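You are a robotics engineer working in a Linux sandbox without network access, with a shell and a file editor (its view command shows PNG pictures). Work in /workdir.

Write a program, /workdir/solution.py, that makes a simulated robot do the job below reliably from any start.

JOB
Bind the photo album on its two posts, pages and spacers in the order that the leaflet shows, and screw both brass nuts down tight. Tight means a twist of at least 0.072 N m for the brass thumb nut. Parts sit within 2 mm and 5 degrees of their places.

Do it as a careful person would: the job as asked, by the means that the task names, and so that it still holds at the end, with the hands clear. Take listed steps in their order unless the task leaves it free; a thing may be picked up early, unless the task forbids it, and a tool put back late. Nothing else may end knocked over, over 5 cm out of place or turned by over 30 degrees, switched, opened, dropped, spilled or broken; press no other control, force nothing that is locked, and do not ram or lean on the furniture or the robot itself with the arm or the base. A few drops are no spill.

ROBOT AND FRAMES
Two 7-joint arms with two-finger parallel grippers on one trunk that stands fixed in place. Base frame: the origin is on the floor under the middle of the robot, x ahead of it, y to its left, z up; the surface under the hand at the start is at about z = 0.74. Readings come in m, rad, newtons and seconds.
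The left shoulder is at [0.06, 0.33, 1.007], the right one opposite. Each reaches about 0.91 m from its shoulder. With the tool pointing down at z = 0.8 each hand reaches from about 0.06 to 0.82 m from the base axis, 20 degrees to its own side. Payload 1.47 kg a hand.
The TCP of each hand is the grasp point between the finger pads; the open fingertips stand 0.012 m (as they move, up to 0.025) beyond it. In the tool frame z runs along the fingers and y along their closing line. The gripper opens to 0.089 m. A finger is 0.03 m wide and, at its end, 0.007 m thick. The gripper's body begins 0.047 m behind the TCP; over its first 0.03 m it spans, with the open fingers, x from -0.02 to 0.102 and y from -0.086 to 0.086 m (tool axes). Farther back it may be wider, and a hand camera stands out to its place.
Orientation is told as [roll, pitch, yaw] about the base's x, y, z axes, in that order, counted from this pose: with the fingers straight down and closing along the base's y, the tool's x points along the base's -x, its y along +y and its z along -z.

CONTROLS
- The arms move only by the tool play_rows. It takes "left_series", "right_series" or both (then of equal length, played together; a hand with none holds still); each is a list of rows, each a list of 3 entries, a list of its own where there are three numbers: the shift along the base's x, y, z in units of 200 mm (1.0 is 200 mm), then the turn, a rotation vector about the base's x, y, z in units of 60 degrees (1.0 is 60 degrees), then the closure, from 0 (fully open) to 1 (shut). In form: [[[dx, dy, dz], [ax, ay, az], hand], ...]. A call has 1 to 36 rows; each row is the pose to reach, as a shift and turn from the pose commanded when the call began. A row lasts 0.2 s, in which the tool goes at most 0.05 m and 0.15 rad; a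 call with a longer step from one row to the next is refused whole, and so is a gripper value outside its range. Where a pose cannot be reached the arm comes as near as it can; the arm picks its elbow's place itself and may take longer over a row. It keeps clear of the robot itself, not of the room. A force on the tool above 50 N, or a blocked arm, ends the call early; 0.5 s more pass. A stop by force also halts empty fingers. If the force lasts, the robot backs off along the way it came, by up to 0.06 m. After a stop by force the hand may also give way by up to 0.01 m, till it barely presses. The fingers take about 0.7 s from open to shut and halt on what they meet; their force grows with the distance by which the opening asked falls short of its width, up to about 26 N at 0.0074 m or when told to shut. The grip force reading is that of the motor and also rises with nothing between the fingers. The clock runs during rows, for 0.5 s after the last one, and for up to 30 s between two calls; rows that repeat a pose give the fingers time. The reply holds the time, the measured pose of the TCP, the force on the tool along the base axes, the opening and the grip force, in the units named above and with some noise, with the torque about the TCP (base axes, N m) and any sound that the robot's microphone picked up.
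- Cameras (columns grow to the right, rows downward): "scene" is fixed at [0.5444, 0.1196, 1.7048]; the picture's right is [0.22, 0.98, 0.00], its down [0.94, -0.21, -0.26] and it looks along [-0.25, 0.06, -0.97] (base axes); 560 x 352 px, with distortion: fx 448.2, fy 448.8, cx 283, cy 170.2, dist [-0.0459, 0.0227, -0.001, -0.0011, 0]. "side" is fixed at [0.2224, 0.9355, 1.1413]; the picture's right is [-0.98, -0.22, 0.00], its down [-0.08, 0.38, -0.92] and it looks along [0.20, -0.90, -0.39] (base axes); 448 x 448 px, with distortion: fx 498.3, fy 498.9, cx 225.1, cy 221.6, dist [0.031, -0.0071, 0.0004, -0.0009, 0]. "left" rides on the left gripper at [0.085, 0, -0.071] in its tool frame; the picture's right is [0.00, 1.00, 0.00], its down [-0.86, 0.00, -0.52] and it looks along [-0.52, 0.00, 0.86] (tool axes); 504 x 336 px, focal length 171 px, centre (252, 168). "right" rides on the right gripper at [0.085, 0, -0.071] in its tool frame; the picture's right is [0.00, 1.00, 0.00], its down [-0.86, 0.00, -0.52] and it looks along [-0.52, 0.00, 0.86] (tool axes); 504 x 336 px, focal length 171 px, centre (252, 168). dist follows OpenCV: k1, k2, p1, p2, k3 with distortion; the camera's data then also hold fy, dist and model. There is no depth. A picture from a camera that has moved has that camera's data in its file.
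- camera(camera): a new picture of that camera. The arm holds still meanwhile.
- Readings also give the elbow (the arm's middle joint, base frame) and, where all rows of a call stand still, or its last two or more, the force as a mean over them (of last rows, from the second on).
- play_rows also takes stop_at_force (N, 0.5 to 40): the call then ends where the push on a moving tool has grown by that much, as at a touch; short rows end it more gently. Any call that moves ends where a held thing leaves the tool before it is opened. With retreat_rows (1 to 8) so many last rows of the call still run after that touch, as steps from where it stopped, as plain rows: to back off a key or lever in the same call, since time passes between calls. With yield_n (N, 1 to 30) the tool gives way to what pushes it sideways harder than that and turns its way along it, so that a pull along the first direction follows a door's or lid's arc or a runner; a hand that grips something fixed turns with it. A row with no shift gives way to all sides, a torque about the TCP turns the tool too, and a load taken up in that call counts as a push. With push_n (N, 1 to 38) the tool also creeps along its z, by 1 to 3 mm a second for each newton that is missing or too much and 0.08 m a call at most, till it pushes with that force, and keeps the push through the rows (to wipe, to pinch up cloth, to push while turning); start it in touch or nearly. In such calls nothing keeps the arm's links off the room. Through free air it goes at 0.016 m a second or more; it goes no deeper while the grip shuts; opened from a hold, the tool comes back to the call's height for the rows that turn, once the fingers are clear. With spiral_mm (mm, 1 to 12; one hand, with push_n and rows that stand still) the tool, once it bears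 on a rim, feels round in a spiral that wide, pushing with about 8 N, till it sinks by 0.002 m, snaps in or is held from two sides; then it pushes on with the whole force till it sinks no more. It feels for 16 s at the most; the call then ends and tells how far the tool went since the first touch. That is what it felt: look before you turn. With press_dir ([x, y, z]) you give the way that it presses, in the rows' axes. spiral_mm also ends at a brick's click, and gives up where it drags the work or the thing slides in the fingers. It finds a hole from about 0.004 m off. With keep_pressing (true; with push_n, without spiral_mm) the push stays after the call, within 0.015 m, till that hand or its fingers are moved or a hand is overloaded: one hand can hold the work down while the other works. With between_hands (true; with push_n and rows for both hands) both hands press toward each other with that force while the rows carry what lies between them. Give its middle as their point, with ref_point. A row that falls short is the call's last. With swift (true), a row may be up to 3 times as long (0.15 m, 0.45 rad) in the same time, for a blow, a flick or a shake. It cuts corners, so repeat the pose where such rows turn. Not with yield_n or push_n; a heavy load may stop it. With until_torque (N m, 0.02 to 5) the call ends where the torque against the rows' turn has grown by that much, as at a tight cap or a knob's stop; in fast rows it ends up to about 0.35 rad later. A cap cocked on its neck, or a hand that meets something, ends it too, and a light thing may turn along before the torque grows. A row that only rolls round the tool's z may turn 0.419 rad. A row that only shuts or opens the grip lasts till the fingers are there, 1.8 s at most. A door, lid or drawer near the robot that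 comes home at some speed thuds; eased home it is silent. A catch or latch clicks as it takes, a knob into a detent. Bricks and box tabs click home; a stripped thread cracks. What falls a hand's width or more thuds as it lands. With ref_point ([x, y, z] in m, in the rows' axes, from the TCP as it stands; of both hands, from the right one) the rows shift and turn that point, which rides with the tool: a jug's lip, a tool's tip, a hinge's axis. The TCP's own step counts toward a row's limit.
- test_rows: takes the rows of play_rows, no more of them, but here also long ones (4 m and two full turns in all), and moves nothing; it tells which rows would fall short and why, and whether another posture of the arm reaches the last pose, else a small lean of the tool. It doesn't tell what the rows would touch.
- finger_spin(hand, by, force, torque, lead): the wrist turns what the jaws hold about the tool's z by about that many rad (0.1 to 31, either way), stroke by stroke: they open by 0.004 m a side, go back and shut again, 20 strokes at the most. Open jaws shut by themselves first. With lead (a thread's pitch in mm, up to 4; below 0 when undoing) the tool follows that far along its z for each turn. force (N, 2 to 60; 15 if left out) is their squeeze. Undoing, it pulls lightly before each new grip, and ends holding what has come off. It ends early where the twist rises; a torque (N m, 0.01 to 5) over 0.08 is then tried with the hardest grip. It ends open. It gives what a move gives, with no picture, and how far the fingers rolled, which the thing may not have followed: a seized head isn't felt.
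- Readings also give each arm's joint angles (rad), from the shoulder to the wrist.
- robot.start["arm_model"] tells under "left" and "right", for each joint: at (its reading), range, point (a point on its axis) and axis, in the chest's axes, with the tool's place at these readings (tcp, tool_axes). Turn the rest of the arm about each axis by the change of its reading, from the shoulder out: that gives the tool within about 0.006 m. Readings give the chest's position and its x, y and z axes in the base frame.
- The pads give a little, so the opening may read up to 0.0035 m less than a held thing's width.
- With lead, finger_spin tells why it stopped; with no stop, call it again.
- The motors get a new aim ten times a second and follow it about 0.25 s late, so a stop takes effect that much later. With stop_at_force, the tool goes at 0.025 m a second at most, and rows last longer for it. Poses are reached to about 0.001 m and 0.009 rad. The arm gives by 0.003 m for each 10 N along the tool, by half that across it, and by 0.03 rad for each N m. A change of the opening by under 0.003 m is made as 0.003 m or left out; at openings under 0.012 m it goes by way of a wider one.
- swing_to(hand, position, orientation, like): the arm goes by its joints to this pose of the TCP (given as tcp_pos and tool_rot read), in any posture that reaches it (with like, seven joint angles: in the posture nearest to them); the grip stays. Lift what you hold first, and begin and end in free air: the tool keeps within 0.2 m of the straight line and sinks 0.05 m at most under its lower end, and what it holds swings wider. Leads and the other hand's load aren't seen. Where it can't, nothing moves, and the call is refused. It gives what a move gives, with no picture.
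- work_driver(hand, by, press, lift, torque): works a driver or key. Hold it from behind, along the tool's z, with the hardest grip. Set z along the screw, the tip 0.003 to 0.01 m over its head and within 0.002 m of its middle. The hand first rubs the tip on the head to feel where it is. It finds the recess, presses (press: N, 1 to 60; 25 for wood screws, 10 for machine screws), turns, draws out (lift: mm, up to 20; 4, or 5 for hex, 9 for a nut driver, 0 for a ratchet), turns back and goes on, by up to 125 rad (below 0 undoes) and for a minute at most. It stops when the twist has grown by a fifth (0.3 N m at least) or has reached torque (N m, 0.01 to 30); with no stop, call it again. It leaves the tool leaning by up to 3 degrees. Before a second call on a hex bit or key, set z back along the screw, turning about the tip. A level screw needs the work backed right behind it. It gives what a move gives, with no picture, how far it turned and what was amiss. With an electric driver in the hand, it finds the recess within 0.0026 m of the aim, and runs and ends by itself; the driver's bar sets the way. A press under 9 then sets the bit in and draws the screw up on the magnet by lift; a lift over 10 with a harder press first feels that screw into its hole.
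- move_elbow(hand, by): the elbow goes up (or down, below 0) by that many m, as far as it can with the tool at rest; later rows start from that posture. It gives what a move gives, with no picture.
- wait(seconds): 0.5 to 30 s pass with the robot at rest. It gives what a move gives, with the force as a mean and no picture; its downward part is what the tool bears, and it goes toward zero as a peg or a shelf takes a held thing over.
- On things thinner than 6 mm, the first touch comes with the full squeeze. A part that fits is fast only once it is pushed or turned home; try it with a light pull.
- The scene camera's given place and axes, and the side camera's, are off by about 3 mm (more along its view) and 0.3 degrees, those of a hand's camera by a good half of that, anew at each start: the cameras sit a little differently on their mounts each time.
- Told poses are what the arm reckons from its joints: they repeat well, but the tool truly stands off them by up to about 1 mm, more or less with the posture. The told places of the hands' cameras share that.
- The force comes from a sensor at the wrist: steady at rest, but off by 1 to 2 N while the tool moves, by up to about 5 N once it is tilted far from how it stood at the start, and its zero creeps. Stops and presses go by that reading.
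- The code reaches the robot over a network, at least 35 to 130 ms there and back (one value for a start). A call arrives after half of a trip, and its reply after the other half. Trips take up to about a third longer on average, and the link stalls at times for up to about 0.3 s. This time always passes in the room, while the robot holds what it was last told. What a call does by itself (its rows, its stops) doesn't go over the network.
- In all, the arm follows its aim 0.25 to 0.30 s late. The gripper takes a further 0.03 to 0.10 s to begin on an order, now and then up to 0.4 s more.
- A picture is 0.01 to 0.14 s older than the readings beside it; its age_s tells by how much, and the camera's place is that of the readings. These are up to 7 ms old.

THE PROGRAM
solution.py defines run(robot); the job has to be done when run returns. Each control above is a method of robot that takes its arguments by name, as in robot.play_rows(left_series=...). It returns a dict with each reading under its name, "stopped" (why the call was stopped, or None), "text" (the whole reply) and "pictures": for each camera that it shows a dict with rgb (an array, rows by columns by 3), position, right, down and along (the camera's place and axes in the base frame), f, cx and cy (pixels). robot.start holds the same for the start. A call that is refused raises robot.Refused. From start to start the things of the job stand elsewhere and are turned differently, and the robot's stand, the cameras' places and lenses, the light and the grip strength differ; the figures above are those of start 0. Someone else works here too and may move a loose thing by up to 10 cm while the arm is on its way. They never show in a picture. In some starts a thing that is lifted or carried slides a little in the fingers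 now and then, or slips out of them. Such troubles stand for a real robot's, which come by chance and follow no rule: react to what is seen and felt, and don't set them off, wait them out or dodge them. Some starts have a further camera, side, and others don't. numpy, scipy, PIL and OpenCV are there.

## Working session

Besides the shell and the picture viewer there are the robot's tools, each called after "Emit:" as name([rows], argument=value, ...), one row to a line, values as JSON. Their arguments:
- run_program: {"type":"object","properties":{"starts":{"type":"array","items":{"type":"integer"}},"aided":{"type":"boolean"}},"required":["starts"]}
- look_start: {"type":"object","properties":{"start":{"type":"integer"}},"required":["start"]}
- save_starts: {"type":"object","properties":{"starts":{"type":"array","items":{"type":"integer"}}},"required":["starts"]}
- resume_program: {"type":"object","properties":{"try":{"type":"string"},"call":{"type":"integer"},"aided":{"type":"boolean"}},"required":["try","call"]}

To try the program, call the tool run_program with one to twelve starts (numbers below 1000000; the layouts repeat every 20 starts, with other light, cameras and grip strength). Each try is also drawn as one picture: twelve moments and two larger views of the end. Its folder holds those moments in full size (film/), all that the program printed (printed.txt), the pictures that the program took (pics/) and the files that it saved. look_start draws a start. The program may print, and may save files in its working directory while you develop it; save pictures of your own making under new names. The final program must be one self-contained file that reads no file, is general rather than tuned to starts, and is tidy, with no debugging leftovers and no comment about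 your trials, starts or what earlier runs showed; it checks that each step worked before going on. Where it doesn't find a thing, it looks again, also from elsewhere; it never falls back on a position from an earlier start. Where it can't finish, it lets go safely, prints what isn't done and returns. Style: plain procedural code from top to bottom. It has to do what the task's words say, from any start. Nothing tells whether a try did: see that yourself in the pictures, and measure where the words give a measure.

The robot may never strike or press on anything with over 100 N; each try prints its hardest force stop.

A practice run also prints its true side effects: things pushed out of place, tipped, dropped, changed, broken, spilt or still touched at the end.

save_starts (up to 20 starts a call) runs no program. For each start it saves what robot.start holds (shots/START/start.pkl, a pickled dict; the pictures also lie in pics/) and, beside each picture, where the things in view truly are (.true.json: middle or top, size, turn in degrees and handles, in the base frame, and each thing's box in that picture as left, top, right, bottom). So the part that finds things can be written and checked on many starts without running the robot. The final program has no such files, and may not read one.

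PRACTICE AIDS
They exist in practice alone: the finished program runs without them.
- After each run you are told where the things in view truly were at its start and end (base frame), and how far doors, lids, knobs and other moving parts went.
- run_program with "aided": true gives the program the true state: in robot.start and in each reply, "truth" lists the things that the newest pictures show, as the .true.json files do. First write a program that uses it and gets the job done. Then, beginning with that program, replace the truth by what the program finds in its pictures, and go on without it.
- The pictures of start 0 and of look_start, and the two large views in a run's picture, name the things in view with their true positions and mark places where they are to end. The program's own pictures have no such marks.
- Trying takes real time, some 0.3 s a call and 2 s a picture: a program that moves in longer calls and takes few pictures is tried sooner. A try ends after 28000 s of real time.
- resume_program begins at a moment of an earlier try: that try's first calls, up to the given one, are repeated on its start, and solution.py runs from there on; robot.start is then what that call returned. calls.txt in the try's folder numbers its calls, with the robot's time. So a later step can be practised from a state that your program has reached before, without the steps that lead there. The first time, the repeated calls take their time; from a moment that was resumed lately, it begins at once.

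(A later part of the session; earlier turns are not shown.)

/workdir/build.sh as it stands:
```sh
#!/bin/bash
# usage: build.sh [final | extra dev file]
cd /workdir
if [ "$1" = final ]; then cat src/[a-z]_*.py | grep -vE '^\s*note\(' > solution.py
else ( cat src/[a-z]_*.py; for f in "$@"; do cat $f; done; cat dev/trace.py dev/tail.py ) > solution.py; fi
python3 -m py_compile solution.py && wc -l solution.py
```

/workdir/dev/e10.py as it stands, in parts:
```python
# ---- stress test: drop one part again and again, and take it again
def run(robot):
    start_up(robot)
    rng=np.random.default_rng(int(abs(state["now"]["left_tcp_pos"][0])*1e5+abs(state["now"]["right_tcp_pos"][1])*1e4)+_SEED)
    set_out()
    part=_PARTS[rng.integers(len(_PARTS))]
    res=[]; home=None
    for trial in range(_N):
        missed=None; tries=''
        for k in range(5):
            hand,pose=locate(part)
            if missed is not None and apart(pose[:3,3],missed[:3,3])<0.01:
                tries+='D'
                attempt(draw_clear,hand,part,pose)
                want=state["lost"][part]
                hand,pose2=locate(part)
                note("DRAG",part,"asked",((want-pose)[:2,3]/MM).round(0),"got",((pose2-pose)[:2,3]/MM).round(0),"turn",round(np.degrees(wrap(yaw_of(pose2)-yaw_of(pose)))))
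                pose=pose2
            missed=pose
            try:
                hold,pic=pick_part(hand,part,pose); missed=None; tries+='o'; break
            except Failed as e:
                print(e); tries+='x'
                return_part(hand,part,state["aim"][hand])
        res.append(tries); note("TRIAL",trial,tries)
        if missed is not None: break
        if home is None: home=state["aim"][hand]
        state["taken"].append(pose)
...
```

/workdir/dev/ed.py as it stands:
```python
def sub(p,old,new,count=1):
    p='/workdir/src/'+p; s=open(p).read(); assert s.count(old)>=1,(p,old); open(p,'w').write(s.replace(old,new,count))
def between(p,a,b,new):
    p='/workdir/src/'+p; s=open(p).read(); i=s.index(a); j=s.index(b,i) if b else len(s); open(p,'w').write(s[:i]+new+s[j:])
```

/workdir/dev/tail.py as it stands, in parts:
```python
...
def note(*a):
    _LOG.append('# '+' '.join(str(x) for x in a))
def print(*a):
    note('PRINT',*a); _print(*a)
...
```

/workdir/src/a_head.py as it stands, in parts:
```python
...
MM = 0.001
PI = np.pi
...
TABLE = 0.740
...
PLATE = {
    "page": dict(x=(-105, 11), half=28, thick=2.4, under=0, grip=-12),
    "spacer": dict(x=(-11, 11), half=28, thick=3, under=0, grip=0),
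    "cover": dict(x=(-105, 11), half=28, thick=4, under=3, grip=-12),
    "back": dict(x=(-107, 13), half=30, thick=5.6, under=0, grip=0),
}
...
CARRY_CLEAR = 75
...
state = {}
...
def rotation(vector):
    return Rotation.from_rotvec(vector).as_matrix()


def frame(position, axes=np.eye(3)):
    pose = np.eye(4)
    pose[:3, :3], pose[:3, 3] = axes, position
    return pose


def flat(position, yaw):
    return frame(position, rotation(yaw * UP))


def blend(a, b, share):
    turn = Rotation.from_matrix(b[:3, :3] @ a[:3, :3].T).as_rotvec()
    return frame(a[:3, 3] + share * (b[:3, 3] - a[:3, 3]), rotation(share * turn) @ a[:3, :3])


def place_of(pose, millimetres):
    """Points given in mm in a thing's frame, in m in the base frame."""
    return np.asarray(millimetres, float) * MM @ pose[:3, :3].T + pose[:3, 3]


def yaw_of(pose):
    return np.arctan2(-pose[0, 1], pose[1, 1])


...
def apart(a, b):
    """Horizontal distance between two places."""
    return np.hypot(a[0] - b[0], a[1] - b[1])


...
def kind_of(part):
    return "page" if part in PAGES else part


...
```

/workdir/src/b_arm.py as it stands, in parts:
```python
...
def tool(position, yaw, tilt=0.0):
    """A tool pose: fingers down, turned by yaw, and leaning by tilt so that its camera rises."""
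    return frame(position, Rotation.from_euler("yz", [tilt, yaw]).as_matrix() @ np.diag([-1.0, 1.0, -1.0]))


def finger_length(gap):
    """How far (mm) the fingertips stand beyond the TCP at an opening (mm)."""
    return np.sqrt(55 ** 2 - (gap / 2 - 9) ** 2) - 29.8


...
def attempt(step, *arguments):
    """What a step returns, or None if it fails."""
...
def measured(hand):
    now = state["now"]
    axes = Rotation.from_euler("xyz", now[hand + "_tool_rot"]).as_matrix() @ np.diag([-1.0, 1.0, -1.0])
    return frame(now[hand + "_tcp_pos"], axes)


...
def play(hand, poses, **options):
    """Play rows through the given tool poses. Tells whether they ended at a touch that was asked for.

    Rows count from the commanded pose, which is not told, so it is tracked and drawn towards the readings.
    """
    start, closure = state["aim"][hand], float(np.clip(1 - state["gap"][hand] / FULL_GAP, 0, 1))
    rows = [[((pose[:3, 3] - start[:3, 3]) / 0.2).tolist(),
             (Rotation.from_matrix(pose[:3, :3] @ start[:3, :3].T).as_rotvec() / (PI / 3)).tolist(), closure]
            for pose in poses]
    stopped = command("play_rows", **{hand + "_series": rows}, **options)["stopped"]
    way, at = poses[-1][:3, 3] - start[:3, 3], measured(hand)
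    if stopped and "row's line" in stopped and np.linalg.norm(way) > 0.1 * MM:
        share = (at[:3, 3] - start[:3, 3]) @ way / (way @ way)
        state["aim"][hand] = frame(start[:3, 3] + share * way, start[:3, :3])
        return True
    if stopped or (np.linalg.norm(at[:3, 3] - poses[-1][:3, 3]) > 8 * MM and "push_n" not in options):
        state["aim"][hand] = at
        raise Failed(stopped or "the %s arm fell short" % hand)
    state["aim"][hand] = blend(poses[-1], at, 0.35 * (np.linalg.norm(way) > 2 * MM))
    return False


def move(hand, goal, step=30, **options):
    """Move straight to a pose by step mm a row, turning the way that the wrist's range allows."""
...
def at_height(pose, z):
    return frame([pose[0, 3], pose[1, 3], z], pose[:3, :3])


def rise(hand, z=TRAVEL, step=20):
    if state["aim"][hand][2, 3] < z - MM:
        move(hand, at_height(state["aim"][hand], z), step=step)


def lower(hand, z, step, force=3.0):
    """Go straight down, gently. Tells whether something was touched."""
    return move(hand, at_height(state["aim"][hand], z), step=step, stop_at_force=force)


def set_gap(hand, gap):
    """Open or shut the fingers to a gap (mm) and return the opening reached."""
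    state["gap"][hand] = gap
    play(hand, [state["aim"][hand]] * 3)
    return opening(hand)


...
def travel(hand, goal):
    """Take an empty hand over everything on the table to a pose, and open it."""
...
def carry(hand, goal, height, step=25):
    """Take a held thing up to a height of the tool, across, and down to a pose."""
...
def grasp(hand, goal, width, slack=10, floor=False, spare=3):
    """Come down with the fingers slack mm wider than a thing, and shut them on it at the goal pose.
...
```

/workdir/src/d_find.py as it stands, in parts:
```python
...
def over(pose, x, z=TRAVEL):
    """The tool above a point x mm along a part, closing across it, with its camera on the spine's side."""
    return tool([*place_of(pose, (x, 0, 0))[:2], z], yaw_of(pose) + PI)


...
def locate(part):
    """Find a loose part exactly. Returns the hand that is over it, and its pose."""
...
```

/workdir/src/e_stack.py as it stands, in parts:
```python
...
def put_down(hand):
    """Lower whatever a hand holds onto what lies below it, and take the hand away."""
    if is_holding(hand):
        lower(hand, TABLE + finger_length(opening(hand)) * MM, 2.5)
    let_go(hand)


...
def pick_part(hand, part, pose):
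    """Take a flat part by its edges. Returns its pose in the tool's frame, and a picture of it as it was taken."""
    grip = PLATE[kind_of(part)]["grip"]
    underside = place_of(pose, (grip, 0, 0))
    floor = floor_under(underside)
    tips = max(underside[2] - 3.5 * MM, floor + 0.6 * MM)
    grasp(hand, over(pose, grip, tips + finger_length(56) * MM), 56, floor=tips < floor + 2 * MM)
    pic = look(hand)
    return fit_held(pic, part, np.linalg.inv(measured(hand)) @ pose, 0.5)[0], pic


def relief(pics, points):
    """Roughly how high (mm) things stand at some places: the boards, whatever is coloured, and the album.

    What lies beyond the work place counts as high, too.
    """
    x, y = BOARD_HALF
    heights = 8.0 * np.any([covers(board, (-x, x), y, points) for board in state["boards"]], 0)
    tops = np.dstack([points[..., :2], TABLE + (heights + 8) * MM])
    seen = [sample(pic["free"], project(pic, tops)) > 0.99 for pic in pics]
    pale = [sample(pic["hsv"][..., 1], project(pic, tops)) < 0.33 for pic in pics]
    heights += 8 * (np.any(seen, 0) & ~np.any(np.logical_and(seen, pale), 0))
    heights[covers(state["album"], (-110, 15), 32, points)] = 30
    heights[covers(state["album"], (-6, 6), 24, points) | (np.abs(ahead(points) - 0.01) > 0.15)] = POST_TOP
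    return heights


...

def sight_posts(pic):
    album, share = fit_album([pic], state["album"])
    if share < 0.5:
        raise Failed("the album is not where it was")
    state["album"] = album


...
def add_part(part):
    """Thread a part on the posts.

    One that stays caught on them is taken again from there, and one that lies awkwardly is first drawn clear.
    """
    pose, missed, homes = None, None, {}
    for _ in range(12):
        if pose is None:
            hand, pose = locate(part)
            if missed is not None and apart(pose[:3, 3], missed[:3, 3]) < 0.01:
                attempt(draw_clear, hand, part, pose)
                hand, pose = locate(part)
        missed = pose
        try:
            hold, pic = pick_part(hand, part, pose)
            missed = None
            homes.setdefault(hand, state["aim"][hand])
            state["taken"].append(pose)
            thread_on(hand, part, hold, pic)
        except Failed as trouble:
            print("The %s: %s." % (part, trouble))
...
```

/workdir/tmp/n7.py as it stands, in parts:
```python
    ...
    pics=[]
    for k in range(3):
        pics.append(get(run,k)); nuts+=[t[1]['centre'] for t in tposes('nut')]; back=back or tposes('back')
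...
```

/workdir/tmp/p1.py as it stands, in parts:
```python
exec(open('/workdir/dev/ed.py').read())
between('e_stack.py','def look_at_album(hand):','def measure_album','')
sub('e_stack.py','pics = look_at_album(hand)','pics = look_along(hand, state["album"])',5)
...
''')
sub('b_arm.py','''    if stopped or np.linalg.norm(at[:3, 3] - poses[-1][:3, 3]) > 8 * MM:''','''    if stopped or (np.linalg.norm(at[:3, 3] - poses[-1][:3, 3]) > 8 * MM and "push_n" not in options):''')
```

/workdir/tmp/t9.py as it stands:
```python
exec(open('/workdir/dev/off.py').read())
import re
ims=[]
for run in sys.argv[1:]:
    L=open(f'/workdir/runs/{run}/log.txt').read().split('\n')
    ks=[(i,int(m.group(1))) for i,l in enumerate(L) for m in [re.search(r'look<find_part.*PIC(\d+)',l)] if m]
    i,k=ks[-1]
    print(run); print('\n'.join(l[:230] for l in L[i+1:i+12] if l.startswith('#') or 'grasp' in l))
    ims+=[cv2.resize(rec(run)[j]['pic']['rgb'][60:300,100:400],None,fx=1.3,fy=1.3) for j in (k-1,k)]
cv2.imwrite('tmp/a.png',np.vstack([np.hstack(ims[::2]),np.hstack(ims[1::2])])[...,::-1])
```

Emit:
run_program(starts=[20,21,22,23], aided=true)

```text
start 20: the program ran to its end; ended at 227 s after 165 calls; force stops 0; side effects: none; picture: runs/036_start20/film.png
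truly, at the start (base frame, m): album back middle [0.398, 0.178, 0.76], turned 65.0 degrees; lake page middle [0.453, 0.33, 0.759], turned -90.0 degrees; spacer strip middle [0.48, 0.025, 0.757], turned -90.0 degrees; poppies page middle [0.317, 0.44, 0.759], turned -90.0 degrees; spacer strip middle [0.425, 0.025, 0.757], turned -90.0 degrees; sunset page middle [0.453, 0.44, 0.759], turned -90.0 degrees; spacer strip middle [0.37, 0.025, 0.757], turned -90.0 degrees; daisies page middle [0.317, 0.33, 0.759], turned -90.0 degrees; album cover middle [0.435, -0.09, 0.756], turned -90.0 degrees; brass thumb nut middle [0.304, -0.053, 0.754], turned -146.0 degrees; brass thumb nut middle [0.484, 0.099, 0.746], turned -150.0 degrees; album page board middle [0.39, 0.385, 0.748], turned -90.0 degrees; album cover board middle [0.39, -0.035, 0.748], turned -90.0 degrees; cardboard base middle [0.411, -0.249, 0.745], turned 81.0 degrees; photo album leaflet middle [0.675, 0.189, 0.873], turned -97.0 degrees
truly, at the end (base frame, m): album back middle [0.31, 0.207, 0.76], turned -110.0 degrees; lake page middle [0.453, 0.33, 0.759], turned -90.0 degrees; spacer strip middle [0.48, 0.025, 0.757], turned -90.0 degrees; poppies page middle [0.317, 0.44, 0.759], turned -90.0 degrees; spacer strip middle [0.386, 0.088, 0.749], turned -93.0 degrees; sunset page middle [0.453, 0.44, 0.759], turned -90.0 degrees; spacer strip middle [0.37, 0.026, 0.757], turned -92.0 degrees; daisies page middle [0.317, 0.33, 0.759], turned -90.0 degrees; album cover middle [0.435, -0.09, 0.756], turned -90.0 degrees; brass thumb nut middle [0.304, -0.053, 0.754], turned -146.0 degrees; brass thumb nut middle [0.484, 0.099, 0.746], turned -150.0 degrees; cardboard base middle [0.411, -0.249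, 0.745], turned 81.0 degrees; album page board middle [0.39, 0.385, 0.748], turned -90.0 degrees; album cover board middle [0.39, -0.035, 0.748], turned -90.0 degrees; photo album leaflet middle [0.675, 0.189, 0.873], turned -97.0 degrees
the fingers came down on something
the fingers came down on something
the fingers came down on something
the fingers came down on something
the fingers came down on something
spacer o xDxDxDxDx
clock 227 cpu 10 pics 41

start 21: the program ran to its end; ended at 208 s after 156 calls; force stops 0; side effects: none; picture: runs/036_start21/film.png
truly, at the start (base frame, m): album back middle [0.465, 0.07, 0.76], turned 167.0 degrees; lake page middle [0.503, 0.23, 0.759], turned -90.0 degrees; spacer strip middle [0.536, -0.077, 0.757], turned -90.0 degrees; poppies page middle [0.367, 0.34, 0.759], turned -90.0 degrees; spacer strip middle [0.481, -0.077, 0.757], turned -90.0 degrees; sunset page middle [0.503, 0.34, 0.759], turned -90.0 degrees; spacer strip middle [0.426, -0.077, 0.757], turned -90.0 degrees; daisies page middle [0.367, 0.23, 0.759], turned -90.0 degrees; album cover middle [0.491, -0.192, 0.756], turned -90.0 degrees; brass thumb nut middle [0.337, -0.158, 0.754], turned 176.0 degrees; brass thumb nut middle [0.372, -0.239, 0.754], turned 34.0 degrees; cardboard base middle [0.426, -0.344, 0.745], turned 91.0 degrees; album page board middle [0.44, 0.285, 0.748], turned -90.0 degrees; album cover board middle [0.446, -0.137, 0.748], turned -90.0 degrees; photo album leaflet middle [0.744, 0.009, 0.873], turned -99.0 degrees
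truly, at the end (base frame, m): album back middle [0.362, 0.108, 0.76], turned -110.0 degrees; lake page middle [0.503, 0.23, 0.759], turned -90.0 degrees; spacer strip middle [0.536, -0.077, 0.757], turned -90.0 degrees; poppies page middle [0.367, 0.34, 0.759], turned -90.0 degrees; spacer strip middle [0.481, -0.077, 0.757], turned -90.0 degrees; sunset page middle [0.432, 0.218, 0.764], turned -101.0 degrees; spacer strip middle [0.426, -0.077, 0.757], turned -90.0 degrees; daisies page middle [0.367, 0.23, 0.759], turned -90.0 degrees; album cover middle [0.491, -0.192, 0.756], turned -90.0 degrees; brass thumb nut middle [0.337, -0.158, 0.754], turned 176.0 degrees; brass thumb nut middle [0.372, -0.239, 0.754], turned 34.0 degrees; cardboard base middle [0.426, -0.344, 0.745], turned 91.0 degrees; album cover board middle [0.446, -0.137, 0.748], turned -90.0 degrees; album page board middle [0.44, 0.285, 0.748], turned -90.0 degrees
the fingers came down on something
the fingers came down on something
the fingers came down on something
the fingers came down on something
the fingers came down on something
orange o xDxDxDxDx
clock 208 cpu 21 pics 37

start 22: the program ran to its end; ended at 251 s after 189 calls; force stops 0; side effects: none; picture: runs/036_start22/film.png
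truly, at the start (base frame, m): album back middle [0.516, 0.128, 0.76], turned 28.0 degrees; lake page middle [0.553, 0.28, 0.759], turned -90.0 degrees; spacer strip middle [0.58, -0.025, 0.757], turned -90.0 degrees; poppies page middle [0.417, 0.39, 0.759], turned -90.0 degrees; spacer strip middle [0.525, -0.025, 0.757], turned -90.0 degrees; sunset page middle [0.553, 0.39, 0.759], turned -90.0 degrees; spacer strip middle [0.47, -0.025, 0.757], turned -90.0 degrees; daisies page middle [0.417, 0.28, 0.759], turned -90.0 degrees; album cover middle [0.535, -0.14, 0.756], turned -90.0 degrees; brass thumb nut middle [0.621, 0.036, 0.754], turned -89.0 degrees; brass thumb nut middle [0.328, -0.087, 0.746], turned 35.0 degrees; cardboard base middle [0.457, -0.292, 0.745], turned 95.0 degrees; album cover board middle [0.49, -0.085, 0.748], turned -90.0 degrees; album page board middle [0.49, 0.335, 0.748], turned -90.0 degrees; photo album leaflet middle [0.817, 0.067, 0.873], turned -106.0 degrees
truly, at the end (base frame, m): album back middle [0.41, 0.156, 0.76], turned -110.0 degrees; lake page middle [0.465, 0.264, 0.763], turned -98.0 degrees; spacer strip middle [0.58, -0.025, 0.757], turned -90.0 degrees; poppies page middle [0.417, 0.39, 0.759], turned -90.0 degrees; spacer strip middle [0.525, -0.025, 0.757], turned -90.0 degrees; sunset page middle [0.553, 0.39, 0.759], turned -90.0 degrees; spacer strip middle [0.47, -0.025, 0.757], turned -90.0 degrees; daisies page middle [0.417, 0.28, 0.759], turned -90.0 degrees; album cover middle [0.535, -0.14, 0.756], turned -90.0 degrees; brass thumb nut middle [0.621, 0.036, 0.754], turned -89.0 degrees; brass thumb nut middle [0.328, -0.087, 0.746], turned 35.0 degrees; cardboard base middle [0.457, -0.292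, 0.745], turned 95.0 degrees; album page board middle [0.49, 0.335, 0.748], turned -90.0 degrees; album cover board middle [0.49, -0.085, 0.748], turned -90.0 degrees
stopped in row 8 (left hand): the held thing left the tool; the commanded pose is now the measured one
the fingers came down on something
the fingers came down on something
the fingers came down on something
the fingers came down on something
the fingers came down on something
blue o o o xDxDxDxDx
clock 251 cpu 25 pics 43

start 23: the program ran to its end; ended at 201 s after 161 calls; force stops 0; side effects: none; picture: runs/036_start23/film.png
truly, at the start (base frame, m): album back middle [0.415, 0.168, 0.76], turned -61.0 degrees; lake page middle [0.453, 0.33, 0.759], turned -90.0 degrees; spacer strip middle [0.494, 0.028, 0.757], turned -88.0 degrees; poppies page middle [0.317, 0.44, 0.759], turned -90.0 degrees; spacer strip middle [0.439, 0.025, 0.757], turned -88.0 degrees; sunset page middle [0.453, 0.44, 0.759], turned -90.0 degrees; spacer strip middle [0.384, 0.023, 0.757], turned -88.0 degrees; daisies page middle [0.317, 0.33, 0.759], turned -90.0 degrees; album cover middle [0.454, -0.089, 0.756], turned -88.0 degrees; brass thumb nut middle [0.299, -0.132, 0.754], turned -87.0 degrees; brass thumb nut middle [0.346, -0.123, 0.754], turned 176.0 degrees; photo album leaflet middle [0.713, 0.217, 0.873], turned -87.0 degrees; album page board middle [0.39, 0.385, 0.748], turned -90.0 degrees; cardboard base middle [0.39, -0.239, 0.745], turned 90.0 degrees; album cover board middle [0.407, -0.036, 0.748], turned -88.0 degrees
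truly, at the end (base frame, m): album back middle [0.311, 0.209, 0.76], turned -110.0 degrees; lake page middle [0.453, 0.33, 0.759], turned -90.0 degrees; spacer strip middle [0.419, 0.114, 0.746], turned -97.0 degrees; poppies page middle [0.317, 0.44, 0.759], turned -90.0 degrees; spacer strip middle [0.439, 0.025, 0.757], turned -88.0 degrees; sunset page middle [0.453, 0.44, 0.759], turned -90.0 degrees; spacer strip middle [0.384, 0.023, 0.757], turned -88.0 degrees; daisies page middle [0.317, 0.33, 0.759], turned -90.0 degrees; album cover middle [0.454, -0.089, 0.756], turned -88.0 degrees; brass thumb nut middle [0.299, -0.132, 0.754], turned -87.0 degrees; brass thumb nut middle [0.346, -0.123, 0.754], turned 176.0 degrees; cardboard base middle [0.39, -0.239, 0.745], turned 90.0 degrees; album page board middle [0.39, 0.385, 0.748], turned -90.0 degrees; album cover board middle [0.407, -0.036, 0.748], turned -88.0 degrees; photo album leaflet middle [0.713, 0.217, 0.873], turned -87.0 degrees
the fingers came down on something
the fingers came down on something
the fingers came down on something
the fingers came down on something
the fingers came down on something
spacer o xDxDxDxDx
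clock 201 cpu 10 pics 40
```

```bash
cd /workdir; for s in 20 21 22 23; do echo == $s; grep -E "DRAG|way_out" runs/036_start$s/log.txt | cut -c1-200; done; grep -nE -A2 "draw_clear" runs/036_start21/log.txt | grep -v camera | head -24 | cut -c1-330
```

```text
== 20
# way_out (np.float64(0.114), array([0.01, 0.06, 0.  ]))
# DRAG spacer asked [15. 55.] got [1. 2.] turn 1
# way_out (np.float64(0.108), array([0.  , 0.05, 0.  ]))
# DRAG spacer asked [ 0. 54.] got [1. 3.] turn 0
# way_out (np.float64(0.10200000000000001), array([0.  , 0.05, 0.  ]))
# DRAG spacer asked [ 0. 51.] got [0. 2.] turn 0
# way_out (np.float64(0.102), array([0.01, 0.05, 0.  ]))
# DRAG spacer asked [13. 49.] got [1. 2.] turn 1
== 21
# way_out (np.float64(0.12022556390977443), array([0.01, 0.  , 0.  ]))
# DRAG orange asked [14.  4.] got [11.  1.] turn 0
# way_out (np.float64(0.06911278195488721), array([0.01, 0.  , 0.  ]))
# DRAG orange asked [12.  3.] got [9. 2.] turn 0
# way_out (np.float64(0.03), array([0.01, 0.  , 0.  ]))
# DRAG orange asked [14.  4.] got [13.  2.] turn -1
# way_out (np.float64(0.024), array([-0.01,  0.  ,  0.  ]))
# DRAG orange asked [-12.   3.] got [-9.  3.] turn 0
== 22
# way_out (np.float64(0.17133834586466165), array([-0.02,  0.  ,  0.  ]))
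# DRAG blue asked [-17.   5.] got [-11.   2.] turn -1
# way_out (np.float64(0.08711278195488723), array([-0.02,  0.01,  0.  ]))
# DRAG blue asked [-20.   5.] got [-9.  2.] turn -1
# way_out (np.float64(0.046556390977443615), array([-0.01,  0.01,  0.  ]))
# DRAG blue asked [-10.   6.] got [-4.  2.] turn 0
# way_out (np.float64(0.024), array([-0.01,  0.  ,  0.  ]))
# DRAG blue asked [-12.   0.] got [-9. -1.] turn 0
== 23
# way_out (np.float64(0.054), array([0.  , 0.03, 0.  ]))
# DRAG spacer asked [ 0. 27.] got [-0.  0.] turn 0
# way_out (np.float64(0.054), array([0.  , 0.03, 0.  ]))
# DRAG spacer asked [ 0. 27.] got [-0.  1.] turn 0
# way_out (np.float64(0.054), array([0.01, 0.03, 0.  ]))
# DRAG spacer asked [ 7. 26.] got [0. 1.] turn 0
# way_out (np.float64(0.054), array([0.01, 0.03, 0.  ]))
# DRAG spacer asked [ 7. 26.] got [1. 0.] turn 0
97:63 t90.2 play_rows move<rise<travel<look_along<draw_clear<attempt  L p[432.5, 203.7, 824.9] r[0.0, 0.002, 2.943] F[0.2, -0.1, -0.2] T[0.02, 0.03, -0.02] w88.9 g0.1 j3=0.06 j7=0.13 E[-0.1, 0.3, -0.1]
98:64 t91.2 play_rows move<travel<look_along<draw_clear<attempt  L p[448.9, 202.3, 830.4] r[0.0, 0.0, 2.951] F[0.2, 0.1, 0.1] T[-0.01, 0.03, -0.01] w88.9 g0.2 j3=0.05 j7=0.13 E[0.2, -0.0, 0.4]
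100:66 t92.6 play_rows move<travel<look_along<draw_clear<attempt  L p[404.5, 210.8, 829.4] r[0.0, 0.0, 2.951] F[0.7, -0.1, 0.0] T[0.02, 0.1, 0.0] w88.9 g0.1 j3=0.06 j7=0.13 E[-0.0, -0.2, -0.6]
102-# way_out (np.float64(0.12022556390977443), array([0.01, 0.  , 0.  ]))
103:68 t93.8 play_rows move<draw_clear<attempt  L p[412.5, 208.9, 825.1] r[0.0, 0.0, 2.951] F[0.2, 0.1, 0.2] T[0.0, 0.04, 0.0] w88.9 g0.0 j3=0.06 j7=0.13 E[0.1, -0.6, 0.1]
104:69 t95.6 play_rows set_gap<draw_clear<attempt  L p[412.4, 209.0, 825.1] r[0.0, 0.0, 2.951] F[0.1, 0.1, 0.2] T[0.01, 0.02, 0.0] w13.6 g0.0 j3=0.06 j7=0.13 E[-0.0, -0.3, 0.1]
105:70 t96.8 play_rows move<draw_clear<attempt  L p[412.4, 209.8, 805.8] r[0.0, 0.0, 2.951] F[0.3, 0.2, 0.0] T[-0.03, 0.04, 0.01] w13.6 g0.1 j3=0.06 j7=0.14 E[0.0, 0.3, 0.1]
106:71 t99.3 play_rows move<lower<draw_clear<attempt {'stop_at_force': 2} L p[412.2, 209.9, 791.8] r[0.0, 0.0, 2.951] F[0.2, 0.4, 0.8] T[-0.02, 0.06, -0.01] w13.6 g0.1 j3=0.06 j7=0.14 STOP:stopped in row 9 (left hand): the force on the tool changed by as much as was asked; the commanded pose now lies on the row's line, as far al
107:72 t101.4 play_rows move<draw_clear<attempt {'push_n': 4} L p[427.9, 213.2, 792.2] r[0.002, 0.002, 2.951] F[-0.6, -1.2, 2.7] T[-0.02, 0.05, 0.0] w13.6 g0.0 j3=0.05 j7=0.12 E[1.0, -0.3, 0.4]
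108:73 t103.0 play_rows move<rise<draw_clear<attempt  L p[426.8, 213.9, 823.4] r[0.0, 0.002, 2.951] F[0.2, -0.1, -0.1] T[0.02, 0.03, -0.01] w13.6 g0.0 j3=0.05 j7=0.11 E[-1.1, 0.7, -1.6]
109-74 t105.6 play_rows move<travel<centre_on<find_part<attempt<locate  L p[413.4, 215.8, 839.1] r[0.002, -0.003, 2.944] F[0.4, 0.1, -0.2] T[-0.01, 0.05, 0.0] w88.4 g0.2 j3=0.05 j7=0.10 E[-0.7, -0.0, -0.9]
--
133:87 t120.3 play_rows move<rise<travel<look_along<draw_clear<attempt  L p[443.3, 204.8, 825.4] r[-0.002, 0.002, 2.945] F[0.4, 0.2, -0.2] T[-0.03, 0.06, -0.01] w88.9 g0.1 j3=0.07 j7=0.13 E[-0.0, 0.2, 0.4]
134:88 t121.4 play_rows move<travel<look_along<draw_clear<attempt  L p[460.2, 203.3, 830.0] r[-0.002, 0.002, 2.953] F[0.2, 0.2, -0.2] T[-0.04, 0.03, 0.01] w88.9 g0.1 j3=0.06 j7=0.13 E[0.5, -0.4, 0.0]
136:90 t122.8 play_rows move<travel<look_along<draw_clear<attempt  L p[415.0, 212.4, 829.9] r[-0.002, 0.003, 2.953] F[0.5, 0.3, -0.2] T[-0.04, 0.08, 0.0] w88.9 g0.0 j3=0.07 j7=0.13 E[-0.5, 0.2, -0.1]
138-# way_out (np.float64(0.06911278195488721), array([0.01, 0.  , 0.  ]))
139:92 t124.0 play_rows move<draw_clear<attempt  L p[423.7, 210.6, 824.9] r[-0.002, 0.004, 2.955] F[0.3, 0.1, -0.1] T[-0.02, 0.04, 0.0] w88.4 g0.0 j3=0.07 j7=0.13 E[0.4, -0.1, -0.1]
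140:93 t125.8 play_rows set_gap<draw_clear<attempt  L p[423.4, 210.7, 824.6] r[-0.002, -0.003, 2.953] F[0.4, 0.6, 0.0] T[-0.09, 0.05, 0.01] w14.3 g0.0 j3=0.07 j7=0.13 E[-0.1, 0.0, -0.4]
141:94 t127.1 play_rows move<draw_clear<attempt  L p[423.6, 210.4, 806.1] r[-0.002, -0.003, 2.953] F[0.5, 0.3, 0.0] T[-0.04, 0.06, 0.0] w14.3 g0.0 j3=0.07 j7=0.13 E[0.3, -0.3, 0.2]
142:95 t129.5 play_rows move<lower<draw_clear<attempt {'stop_at_force': 2} L p[423.9, 210.2, 792.1] r[-0.002, -0.003, 2.953] F[0.4, 0.2, 0.3] T[-0.03, 0.08, 0.01] w14.3 g0.1 j3=0.07 j7=0.14 STOP:stopped in row 9 (left hand): the force on the tool changed by as much as was asked; the commanded pose now lies on the row's line, as 
143:96 t131.3 play_rows move<draw_clear<attempt {'push_n': 4} L p[434.9, 213.4, 791.9] r[0.0, -0.003, 2.951] F[-2.0, -0.8, 4.6] T[-0.04, 0.08, 0.0] w14.3 g0.1 j3=0.06 j7=0.12 E[-0.1, -0.3, -0.2]
144:97 t133.0 play_rows move<rise<draw_clear<attempt  L p[434.4, 214.2, 823.3] r[-0.002, -0.005, 2.953] F[0.6, 0.3, -0.3] T[-0.04, 0.07, 0.0] w14.3 g0.1 j3=0.06 j7=0.11 E[-0.5, 0.8, -1.7]
145-98 t135.4 play_rows move<travel<centre_on<find_part<attempt<locate  L p[422.6, 216.2, 839.5] r[0.005, 0.005, 2.955] F[0.7, 0.0, -0.1] T[0.01, 0.08, -0.01] w88.9 g0.0 j3=0.06 j7=0.10 E[0.4, -0.1, -0.5]
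--
```

```bash
cd /workdir; python3 tmp/t9.py 036_start20 036_start23 036_start21 036_start22 | cut -c1-230; grep -nE "push_n|lower<draw" runs/036_start20/log.txt runs/036_start23/log.txt | cut -c1-260 | head -12
```

```text
036_start20
# find spacer [385.1, 88.9, 747.9] yaw -2.2 lean 0.3 0.9817073170731707
# find_part ['left', 'spacer'] -> [385.1, 88.9, 747.9] yaw -2.2 lean 0.3 | true [386.0, 88.0, 749.0] yaw -3.0 lean 0.0 tilt 0
# locate ['spacer'] -> (left, [385.1, 88.9, 747.9] yaw -2.2 lean 0.3)
# DRAG spacer asked [13. 49.] got [1. 2.] turn 1
159 t216.4 play_rows move<grasp<pick_part  L p[386.0, 89.4, 819.2] r[0.002, 0.002, 3.105] F[-0.4, 0.2, 0.0] T[-0.03, -0.08, -0.01] w66.0 g0.1 j3=0.32 j7=0.62 E[0.9, 0.5, -0.5]
160 t217.9 play_rows move<grasp<pick_part  L p[385.1, 88.8, 781.9] r[0.0, 0.0, 3.106] F[0.0, 0.1, 0.2] T[-0.02, -0.01, 0.01] w66.0 g0.1 j3=0.31 j7=0.67 E[-0.0, -0.1, -0.5]
161 t219.7 play_rows move<lower<grasp<pick_part {'stop_at_force': 3.0} L p[385.5, 89.0, 774.3] r[0.002, 0.0, 3.106] F[-0.1, 0.7, 0.5] T[-0.04, -0.03, 0.0] w66.0 g0.0 j3=0.30 j7=0.68 STOP:stopped in row 6 (left hand): the force on 
# grasp ['left'] FAILED the fingers came down on something
# PRINT the fingers came down on something
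036_start23
# find spacer [418.8, 113.4, 743.6] yaw -9.1 lean 1.0 0.926829268292683
# find_part ['left', 'spacer'] -> [418.8, 113.4, 743.6] yaw -9.1 lean 1.0 | true [419.0, 114.0, 746.0] yaw -7.0 lean 0.0 tilt 9
# locate ['spacer'] -> (left, [418.8, 113.4, 743.6] yaw -9.1 lean 1.0)
# DRAG spacer asked [ 7. 26.] got [1. 0.] turn 0
155 t191.3 play_rows move<grasp<pick_part  L p[419.1, 113.8, 819.4] r[-0.002, -0.002, 2.979] F[-0.3, -0.1, 0.2] T[0.01, -0.05, 0.0] w66.1 g0.0 j3=0.20 j7=0.40 E[0.3, 0.4, -0.3]
156 t192.9 play_rows move<grasp<pick_part  L p[418.8, 113.3, 774.5] r[-0.002, 0.0, 2.979] F[0.0, -0.2, 0.0] T[0.02, 0.0, 0.0] w66.1 g0.0 j3=0.19 j7=0.44 E[0.0, -0.1, 0.1]
157 t194.6 play_rows move<lower<grasp<pick_part {'stop_at_force': 3.0} L p[418.9, 113.4, 767.7] r[0.0, 0.0, 2.979] F[0.1, -0.1, 0.4] T[0.02, -0.01, 0.0] w66.1 g0.0 j3=0.18 j7=0.45 STOP:stopped in row 6 (left hand): the force on th
# grasp ['left'] FAILED the fingers came down on something
# PRINT the fingers came down on something
036_start21
# find orange [483.5, 209.1, 760.5] yaw -11.2 lean 0.3 0.95
# find_part ['left', 'orange'] -> [483.5, 209.1, 760.5] yaw -11.2 lean 0.3 | true [483.0, 208.1, 764.0] yaw -11.0 lean 0.0 tilt 0
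# locate ['orange'] -> (left, [483.5, 209.1, 760.5] yaw -11.2 lean 0.3)
# DRAG orange asked [-12.   3.] got [-9.  3.] turn 0
150 t198.3 play_rows move<grasp<pick_part  L p[471.1, 211.7, 818.9] r[0.002, 0.002, 2.951] F[0.3, 0.2, -0.1] T[-0.02, 0.03, -0.01] w66.0 g0.0 j3=0.07 j7=0.10 E[-0.6, 0.3, -0.6]
151 t199.5 play_rows move<grasp<pick_part  L p[471.2, 211.7, 790.3] r[0.002, 0.002, 2.951] F[0.8, -0.3, 0.2] T[0.04, 0.11, 0.0] w66.0 g0.1 j3=0.07 j7=0.10 E[-0.5, 0.3, -0.5]
152 t201.6 play_rows move<lower<grasp<pick_part {'stop_at_force': 3.0} L p[471.5, 211.5, 781.2] r[0.0, 0.002, 2.951] F[0.7, 0.1, 0.8] T[0.02, 0.12, 0.0] w66.0 g0.5 j3=0.07 j7=0.11 STOP:stopped in row 7 (left hand): the force on th
# grasp ['left'] FAILED the fingers came down on something
# PRINT the fingers came down on something
036_start22
# find blue [516.1, 255.9, 756.1] yaw -8.3 lean 0.1 0.9857142857142858
# find_part ['left', 'blue'] -> [516.1, 255.9, 756.1] yaw -8.3 lean 0.1 | true [516.5, 256.8, 763.0] yaw -8.0 lean 0.0 tilt 4
# locate ['blue'] -> (left, [516.1, 255.9, 756.1] yaw -8.3 lean 0.1)
# DRAG blue asked [-12.   0.] got [-9. -1.] turn 0
183 t240.9 play_rows move<grasp<pick_part  L p[503.7, 257.5, 818.6] r[-0.003, -0.005, 3.002] F[-0.4, -0.2, 0.0] T[0.02, -0.07, 0.0] w66.0 g0.0 j3=0.07 j7=0.04 E[-0.6, -0.1, -1.0]
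184 t242.3 play_rows move<grasp<pick_part  L p[503.5, 257.3, 785.9] r[-0.003, -0.005, 2.993] F[-0.5, 0.0, 0.1] T[-0.01, -0.09, 0.01] w66.0 g0.2 j3=0.07 j7=0.04 E[-0.8, -0.3, -0.6]
185 t244.4 play_rows move<lower<grasp<pick_part {'stop_at_force': 3.0} L p[503.8, 257.2, 775.3] r[-0.005, -0.004, 2.993] F[-0.2, 0.2, 0.7] T[0.0, -0.06, 0.0] w66.0 g0.4 j3=0.06 j7=0.05 STOP:stopped in row 7 (left hand): the force 
# grasp ['left'] FAILED the fingers came down on something
# PRINT the fingers came down on something
runs/036_start20/log.txt:113:72 t99.1 play_rows move<lower<draw_clear<attempt {'stop_at_force': 2} L p[382.5, 80.4, 776.1] r[0.002, 0.002, 3.068] F[0.0, 0.2, 0.6] T[-0.02, -0.01, -0.01] w13.5 g0.0 j3=0.07 j7=0.60 STOP:stopped in row 11 (left hand): the force o
runs/036_start20/log.txt:114:73 t104.6 play_rows move<draw_clear<attempt {'push_n': 4} L p[397.3, 134.1, 765.1] r[0.006, 0.002, 3.066] F[-1.6, -2.6, 4.3] T[-0.07, 0.08, 0.03] w13.5 g0.3 j3=0.03 j7=0.45 E[-0.1, -1.7, -11.0]
runs/036_start20/log.txt:157:98 t133.7 play_rows move<lower<draw_clear<attempt {'stop_at_force': 2} L p[383.1, 82.6, 776.3] r[0.0, 0.002, 3.075] F[0.0, 0.3, 0.7] T[-0.04, -0.01, -0.01] w13.5 g0.1 j3=0.15 j7=0.63 STOP:stopped in row 11 (left hand): the force on
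runs/036_start20/log.txt:158:99 t138.9 play_rows move<draw_clear<attempt {'push_n': 4} L p[383.9, 135.3, 765.0] r[0.004, 0.002, 3.076] F[-0.8, -2.6, 4.0] T[-0.1, 0.05, 0.02] w13.5 g0.4 j3=0.11 j7=0.49 E[0.7, -1.6, -11.3]
runs/036_start20/log.txt:201:124 t168.4 play_rows move<lower<draw_clear<attempt {'stop_at_force': 2} L p[384.1, 85.0, 776.3] r[0.002, -0.002, 3.088] F[-0.2, 0.4, 0.7] T[-0.02, -0.03, 0.01] w14.5 g0.2 j3=0.21 j7=0.64 STOP:stopped in row 11 (left hand): the forc
runs/036_start20/log.txt:202:125 t173.5 play_rows move<draw_clear<attempt {'push_n': 4} L p[384.9, 134.4, 765.1] r[0.005, 0.0, 3.087] F[-0.9, -2.6, 4.1] T[-0.09, 0.02, -0.01] w14.5 g0.1 j3=0.18 j7=0.52 E[0.9, -1.9, -11.2]
runs/036_start20/log.txt:245:150 t203.1 play_rows move<lower<draw_clear<attempt {'stop_at_force': 2} L p[384.7, 87.2, 776.2] r[0.004, 0.002, 3.093] F[-0.5, 0.1, 0.7] T[0.0, -0.05, 0.0] w13.5 g0.0 j3=0.26 j7=0.66 STOP:stopped in row 12 (left hand): the force on
runs/036_start20/log.txt:246:151 t208.2 play_rows move<draw_clear<attempt {'push_n': 4} L p[397.3, 135.1, 765.0] r[0.004, 0.0, 3.088] F[-2.4, -1.1, 5.0] T[-0.04, 0.0, -0.01] w13.5 g0.2 j3=0.22 j7=0.52 E[-0.2, -1.1, -11.2]
runs/036_start23/log.txt:107:68 t86.8 play_rows move<lower<draw_clear<attempt {'stop_at_force': 2} L p[417.6, 110.7, 775.0] r[-0.002, 0.0, 2.988] F[0.2, -0.3, 0.6] T[0.05, 0.0, 0.0] w14.4 g0.2 j3=0.03 j7=0.41 STOP:stopped in row 10 (left hand): the force on th
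runs/036_start23/log.txt:108:69 t89.8 play_rows move<draw_clear<attempt {'push_n': 4} L p[417.9, 137.9, 770.4] r[0.0, 0.002, 2.988] F[-0.8, 0.0, 4.1] T[0.02, -0.01, -0.01] w14.4 g0.0 j3=0.01 j7=0.34 E[0.4, -0.5, -4.6]
runs/036_start23/log.txt:151:94 t118.2 play_rows move<lower<draw_clear<attempt {'stop_at_force': 2} L p[418.5, 111.5, 774.9] r[0.003, -0.002, 2.99] F[-0.3, 0.1, 1.3] T[0.01, -0.04, 0.0] w13.7 g0.0 j3=0.08 j7=0.41 STOP:stopped in row 9 (left hand): the force on
runs/036_start23/log.txt:152:95 t121.2 play_rows move<draw_clear<attempt {'push_n': 4} L p[417.9, 138.5, 770.4] r[0.005, 0.0, 2.99] F[-0.9, -0.7, 4.1] T[-0.04, -0.01, -0.01] w14.0 g0.5 j3=0.07 j7=0.35 E[0.1, -0.3, -4.5]
```

View /workdir/tmp/a.png

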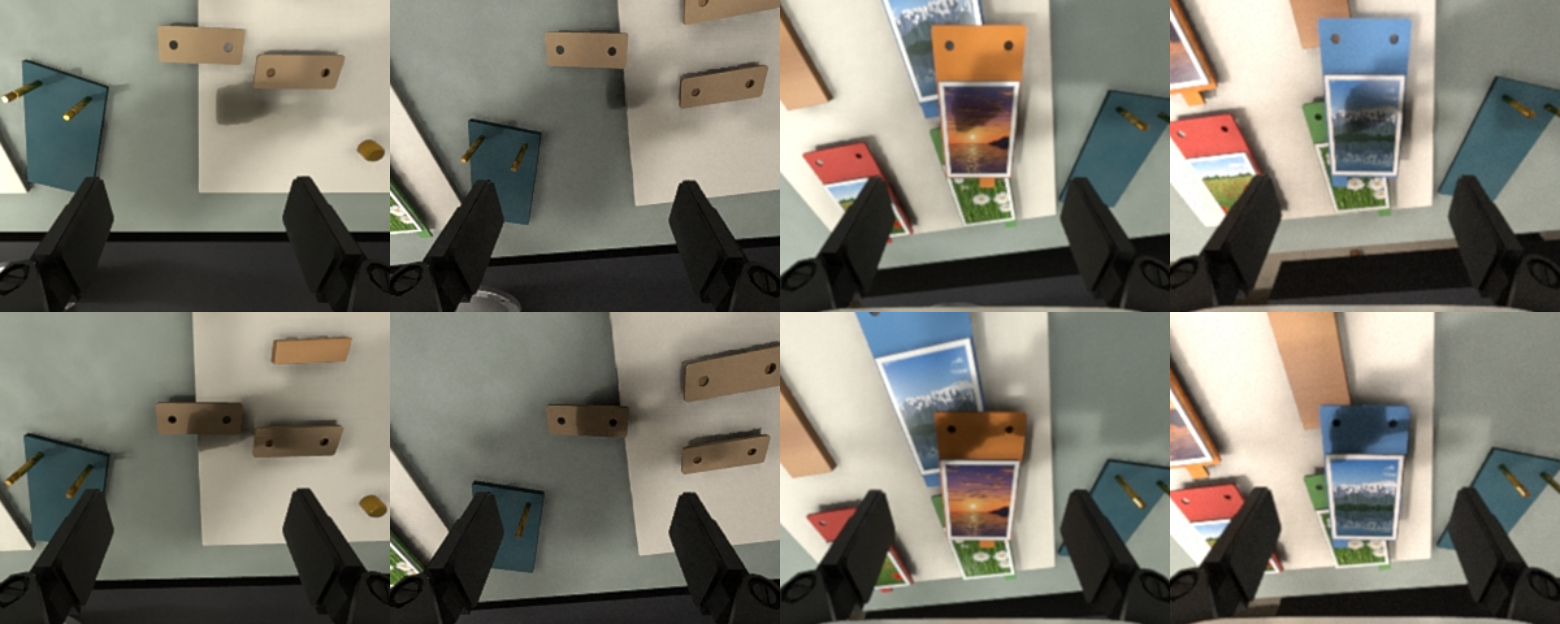

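```bash
cd /workdir; cat > tmp/p2.py <<'EOF'
exec(open('/workdir/dev/ed.py').read())
sub('b_arm.py','''    if stopped or (np.linalg.norm(at[:3, 3] - poses[-1][:3, 3]) > 8 * MM and "push_n" not in options):''','''    if stopped or np.linalg.norm(at[:3, 3] - poses[-1][:3, 3]) > 8 * MM:''')
sub('e_stack.py','56, floor=tips < floor + 2 * MM)','56, floor=tips < floor + 2 * MM, spare=6)')
between('e_stack.py','def relief(pics, points):','def sight_posts(pic):','''def straddle(hand, above, width):
    """Feel for the floor on either side of a thing below the tool.

    Returns the tool's pose, rolled to one side, at which each fingertip holds the thing just over its own floor.
    """
    def rolled(roll, z, gap):
        return at_height(above, z) @ frame([0, 0, 0], rotation([roll, 0, 0])) @ frame([0, 0, -finger_length(gap) * MM])

    gap, floors = width + 10, []
    set_gap(hand, gap)
    for side in (1, -1):
        move(hand, rolled(0.24 * side, TABLE + 0.04, gap), step=10)
        lower(hand, rolled(0.24 * side, TABLE, gap)[2, 3], 2)
        floors.append(place_of(measured(hand), (0, side * (gap / 2 + 7), finger_length(gap)))[2])
        rise(hand, rolled(0.24 * side, TABLE + 0.04, gap)[2, 3], step=10)
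    note("floors", np.round(floors, 4) * 1000)
    return rolled(np.arctan((floors[1] - floors[0]) / ((gap + 5) * MM)), np.mean(floors) + 0.6 * MM, width)


def lay_clear(hand, part, pose, count):
    """Take a part that lies awkwardly, by another grip at each count, and lay it on the table between the boards."""
    grips = [(x, 0, 0, 56) for x in (-45, -12, -85)]
    if part == "spacer":
        grips = [(0, y, -np.copysign(PI / 2, yaw_of(pose)), 22) for y in (0, 22, -22)] + [(0, 0, 0, 56)]
    x, y, turn, width = grips[count % len(grips)]
    grip = flat([x * MM, y * MM, 0], turn)
    clear = blend(*state["boards"], 0.5) @ frame([(65 - np.mean(PLATE[kind_of(part)]["x"])) * MM, 0, 0])
    state["lost"][part] = pose
    try:
        travel(hand, over(pose @ grip, 0))
        grasp(hand, straddle(hand, over(pose @ grip, 0), width), width, floor=True, spare=6)
        carry(hand, over(clear @ grip, 0, TABLE + 0.045), TABLE + (CARRY_CLEAR + 18) * MM)
        state["lost"][part] = clear
    except Failed as trouble:
        print("The %s: %s." % (part, trouble))
    put_down(hand)


''')
sub('e_stack.py','''    One that stays caught on them is taken again from there, and one that lies awkwardly is first drawn clear.
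    """
    pose, missed, homes = None, None, {}
    for _ in range(12):
        if pose is None:
            hand, pose = locate(part)
            if missed is not None and apart(pose[:3, 3], missed[:3, 3]) < 0.01:
                attempt(draw_clear, hand, part, pose)
                hand, pose = locate(part)
''','''    One that stays caught on them is taken again from there.
    """
    pose, missed, homes = None, None, {}
    for _ in range(8):
        if pose is None:
            hand, pose = locate_clear(part, missed)
''')
sub('e_stack.py','def sight_posts(pic):','''def locate_clear(part, missed):
    """Find a part, and lay it elsewhere if it still lies at the pose where it could not be taken."""
    hand, pose = locate(part)
    for count in range(4):
        if missed is None or apart(pose[:3, 3], missed[:3, 3]) > 0.012:
            break
        lay_clear(hand, part, pose, count)
        hand, pose = locate(part)
    return hand, pose


def sight_posts(pic):''')
EOF
python3 tmp/p2.py
python3 - <<'EOF'
p='/workdir/dev/e10.py'; s=open(p).read()
i=s.index("            hand,pose=locate(part)\n"); j=s.index("            missed=pose\n")
s=s[:i]+"            _C[0]=0; hand,pose=locate_clear(part,missed); tries+='R'*_C[0]\n"+s[j:]
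s=s.replace("for k in range(5):","for k in range(3):")
s=s.replace("def run(robot):","_C=[0]; _lay=lay_clear\ndef lay_clear(*a):\n    _C[0]+=1; return _lay(*a)\ndef run(robot):")
open(p,'w').write(s)
EOF
./build.sh dev/e10.py
```

```text
1702 solution.py
```

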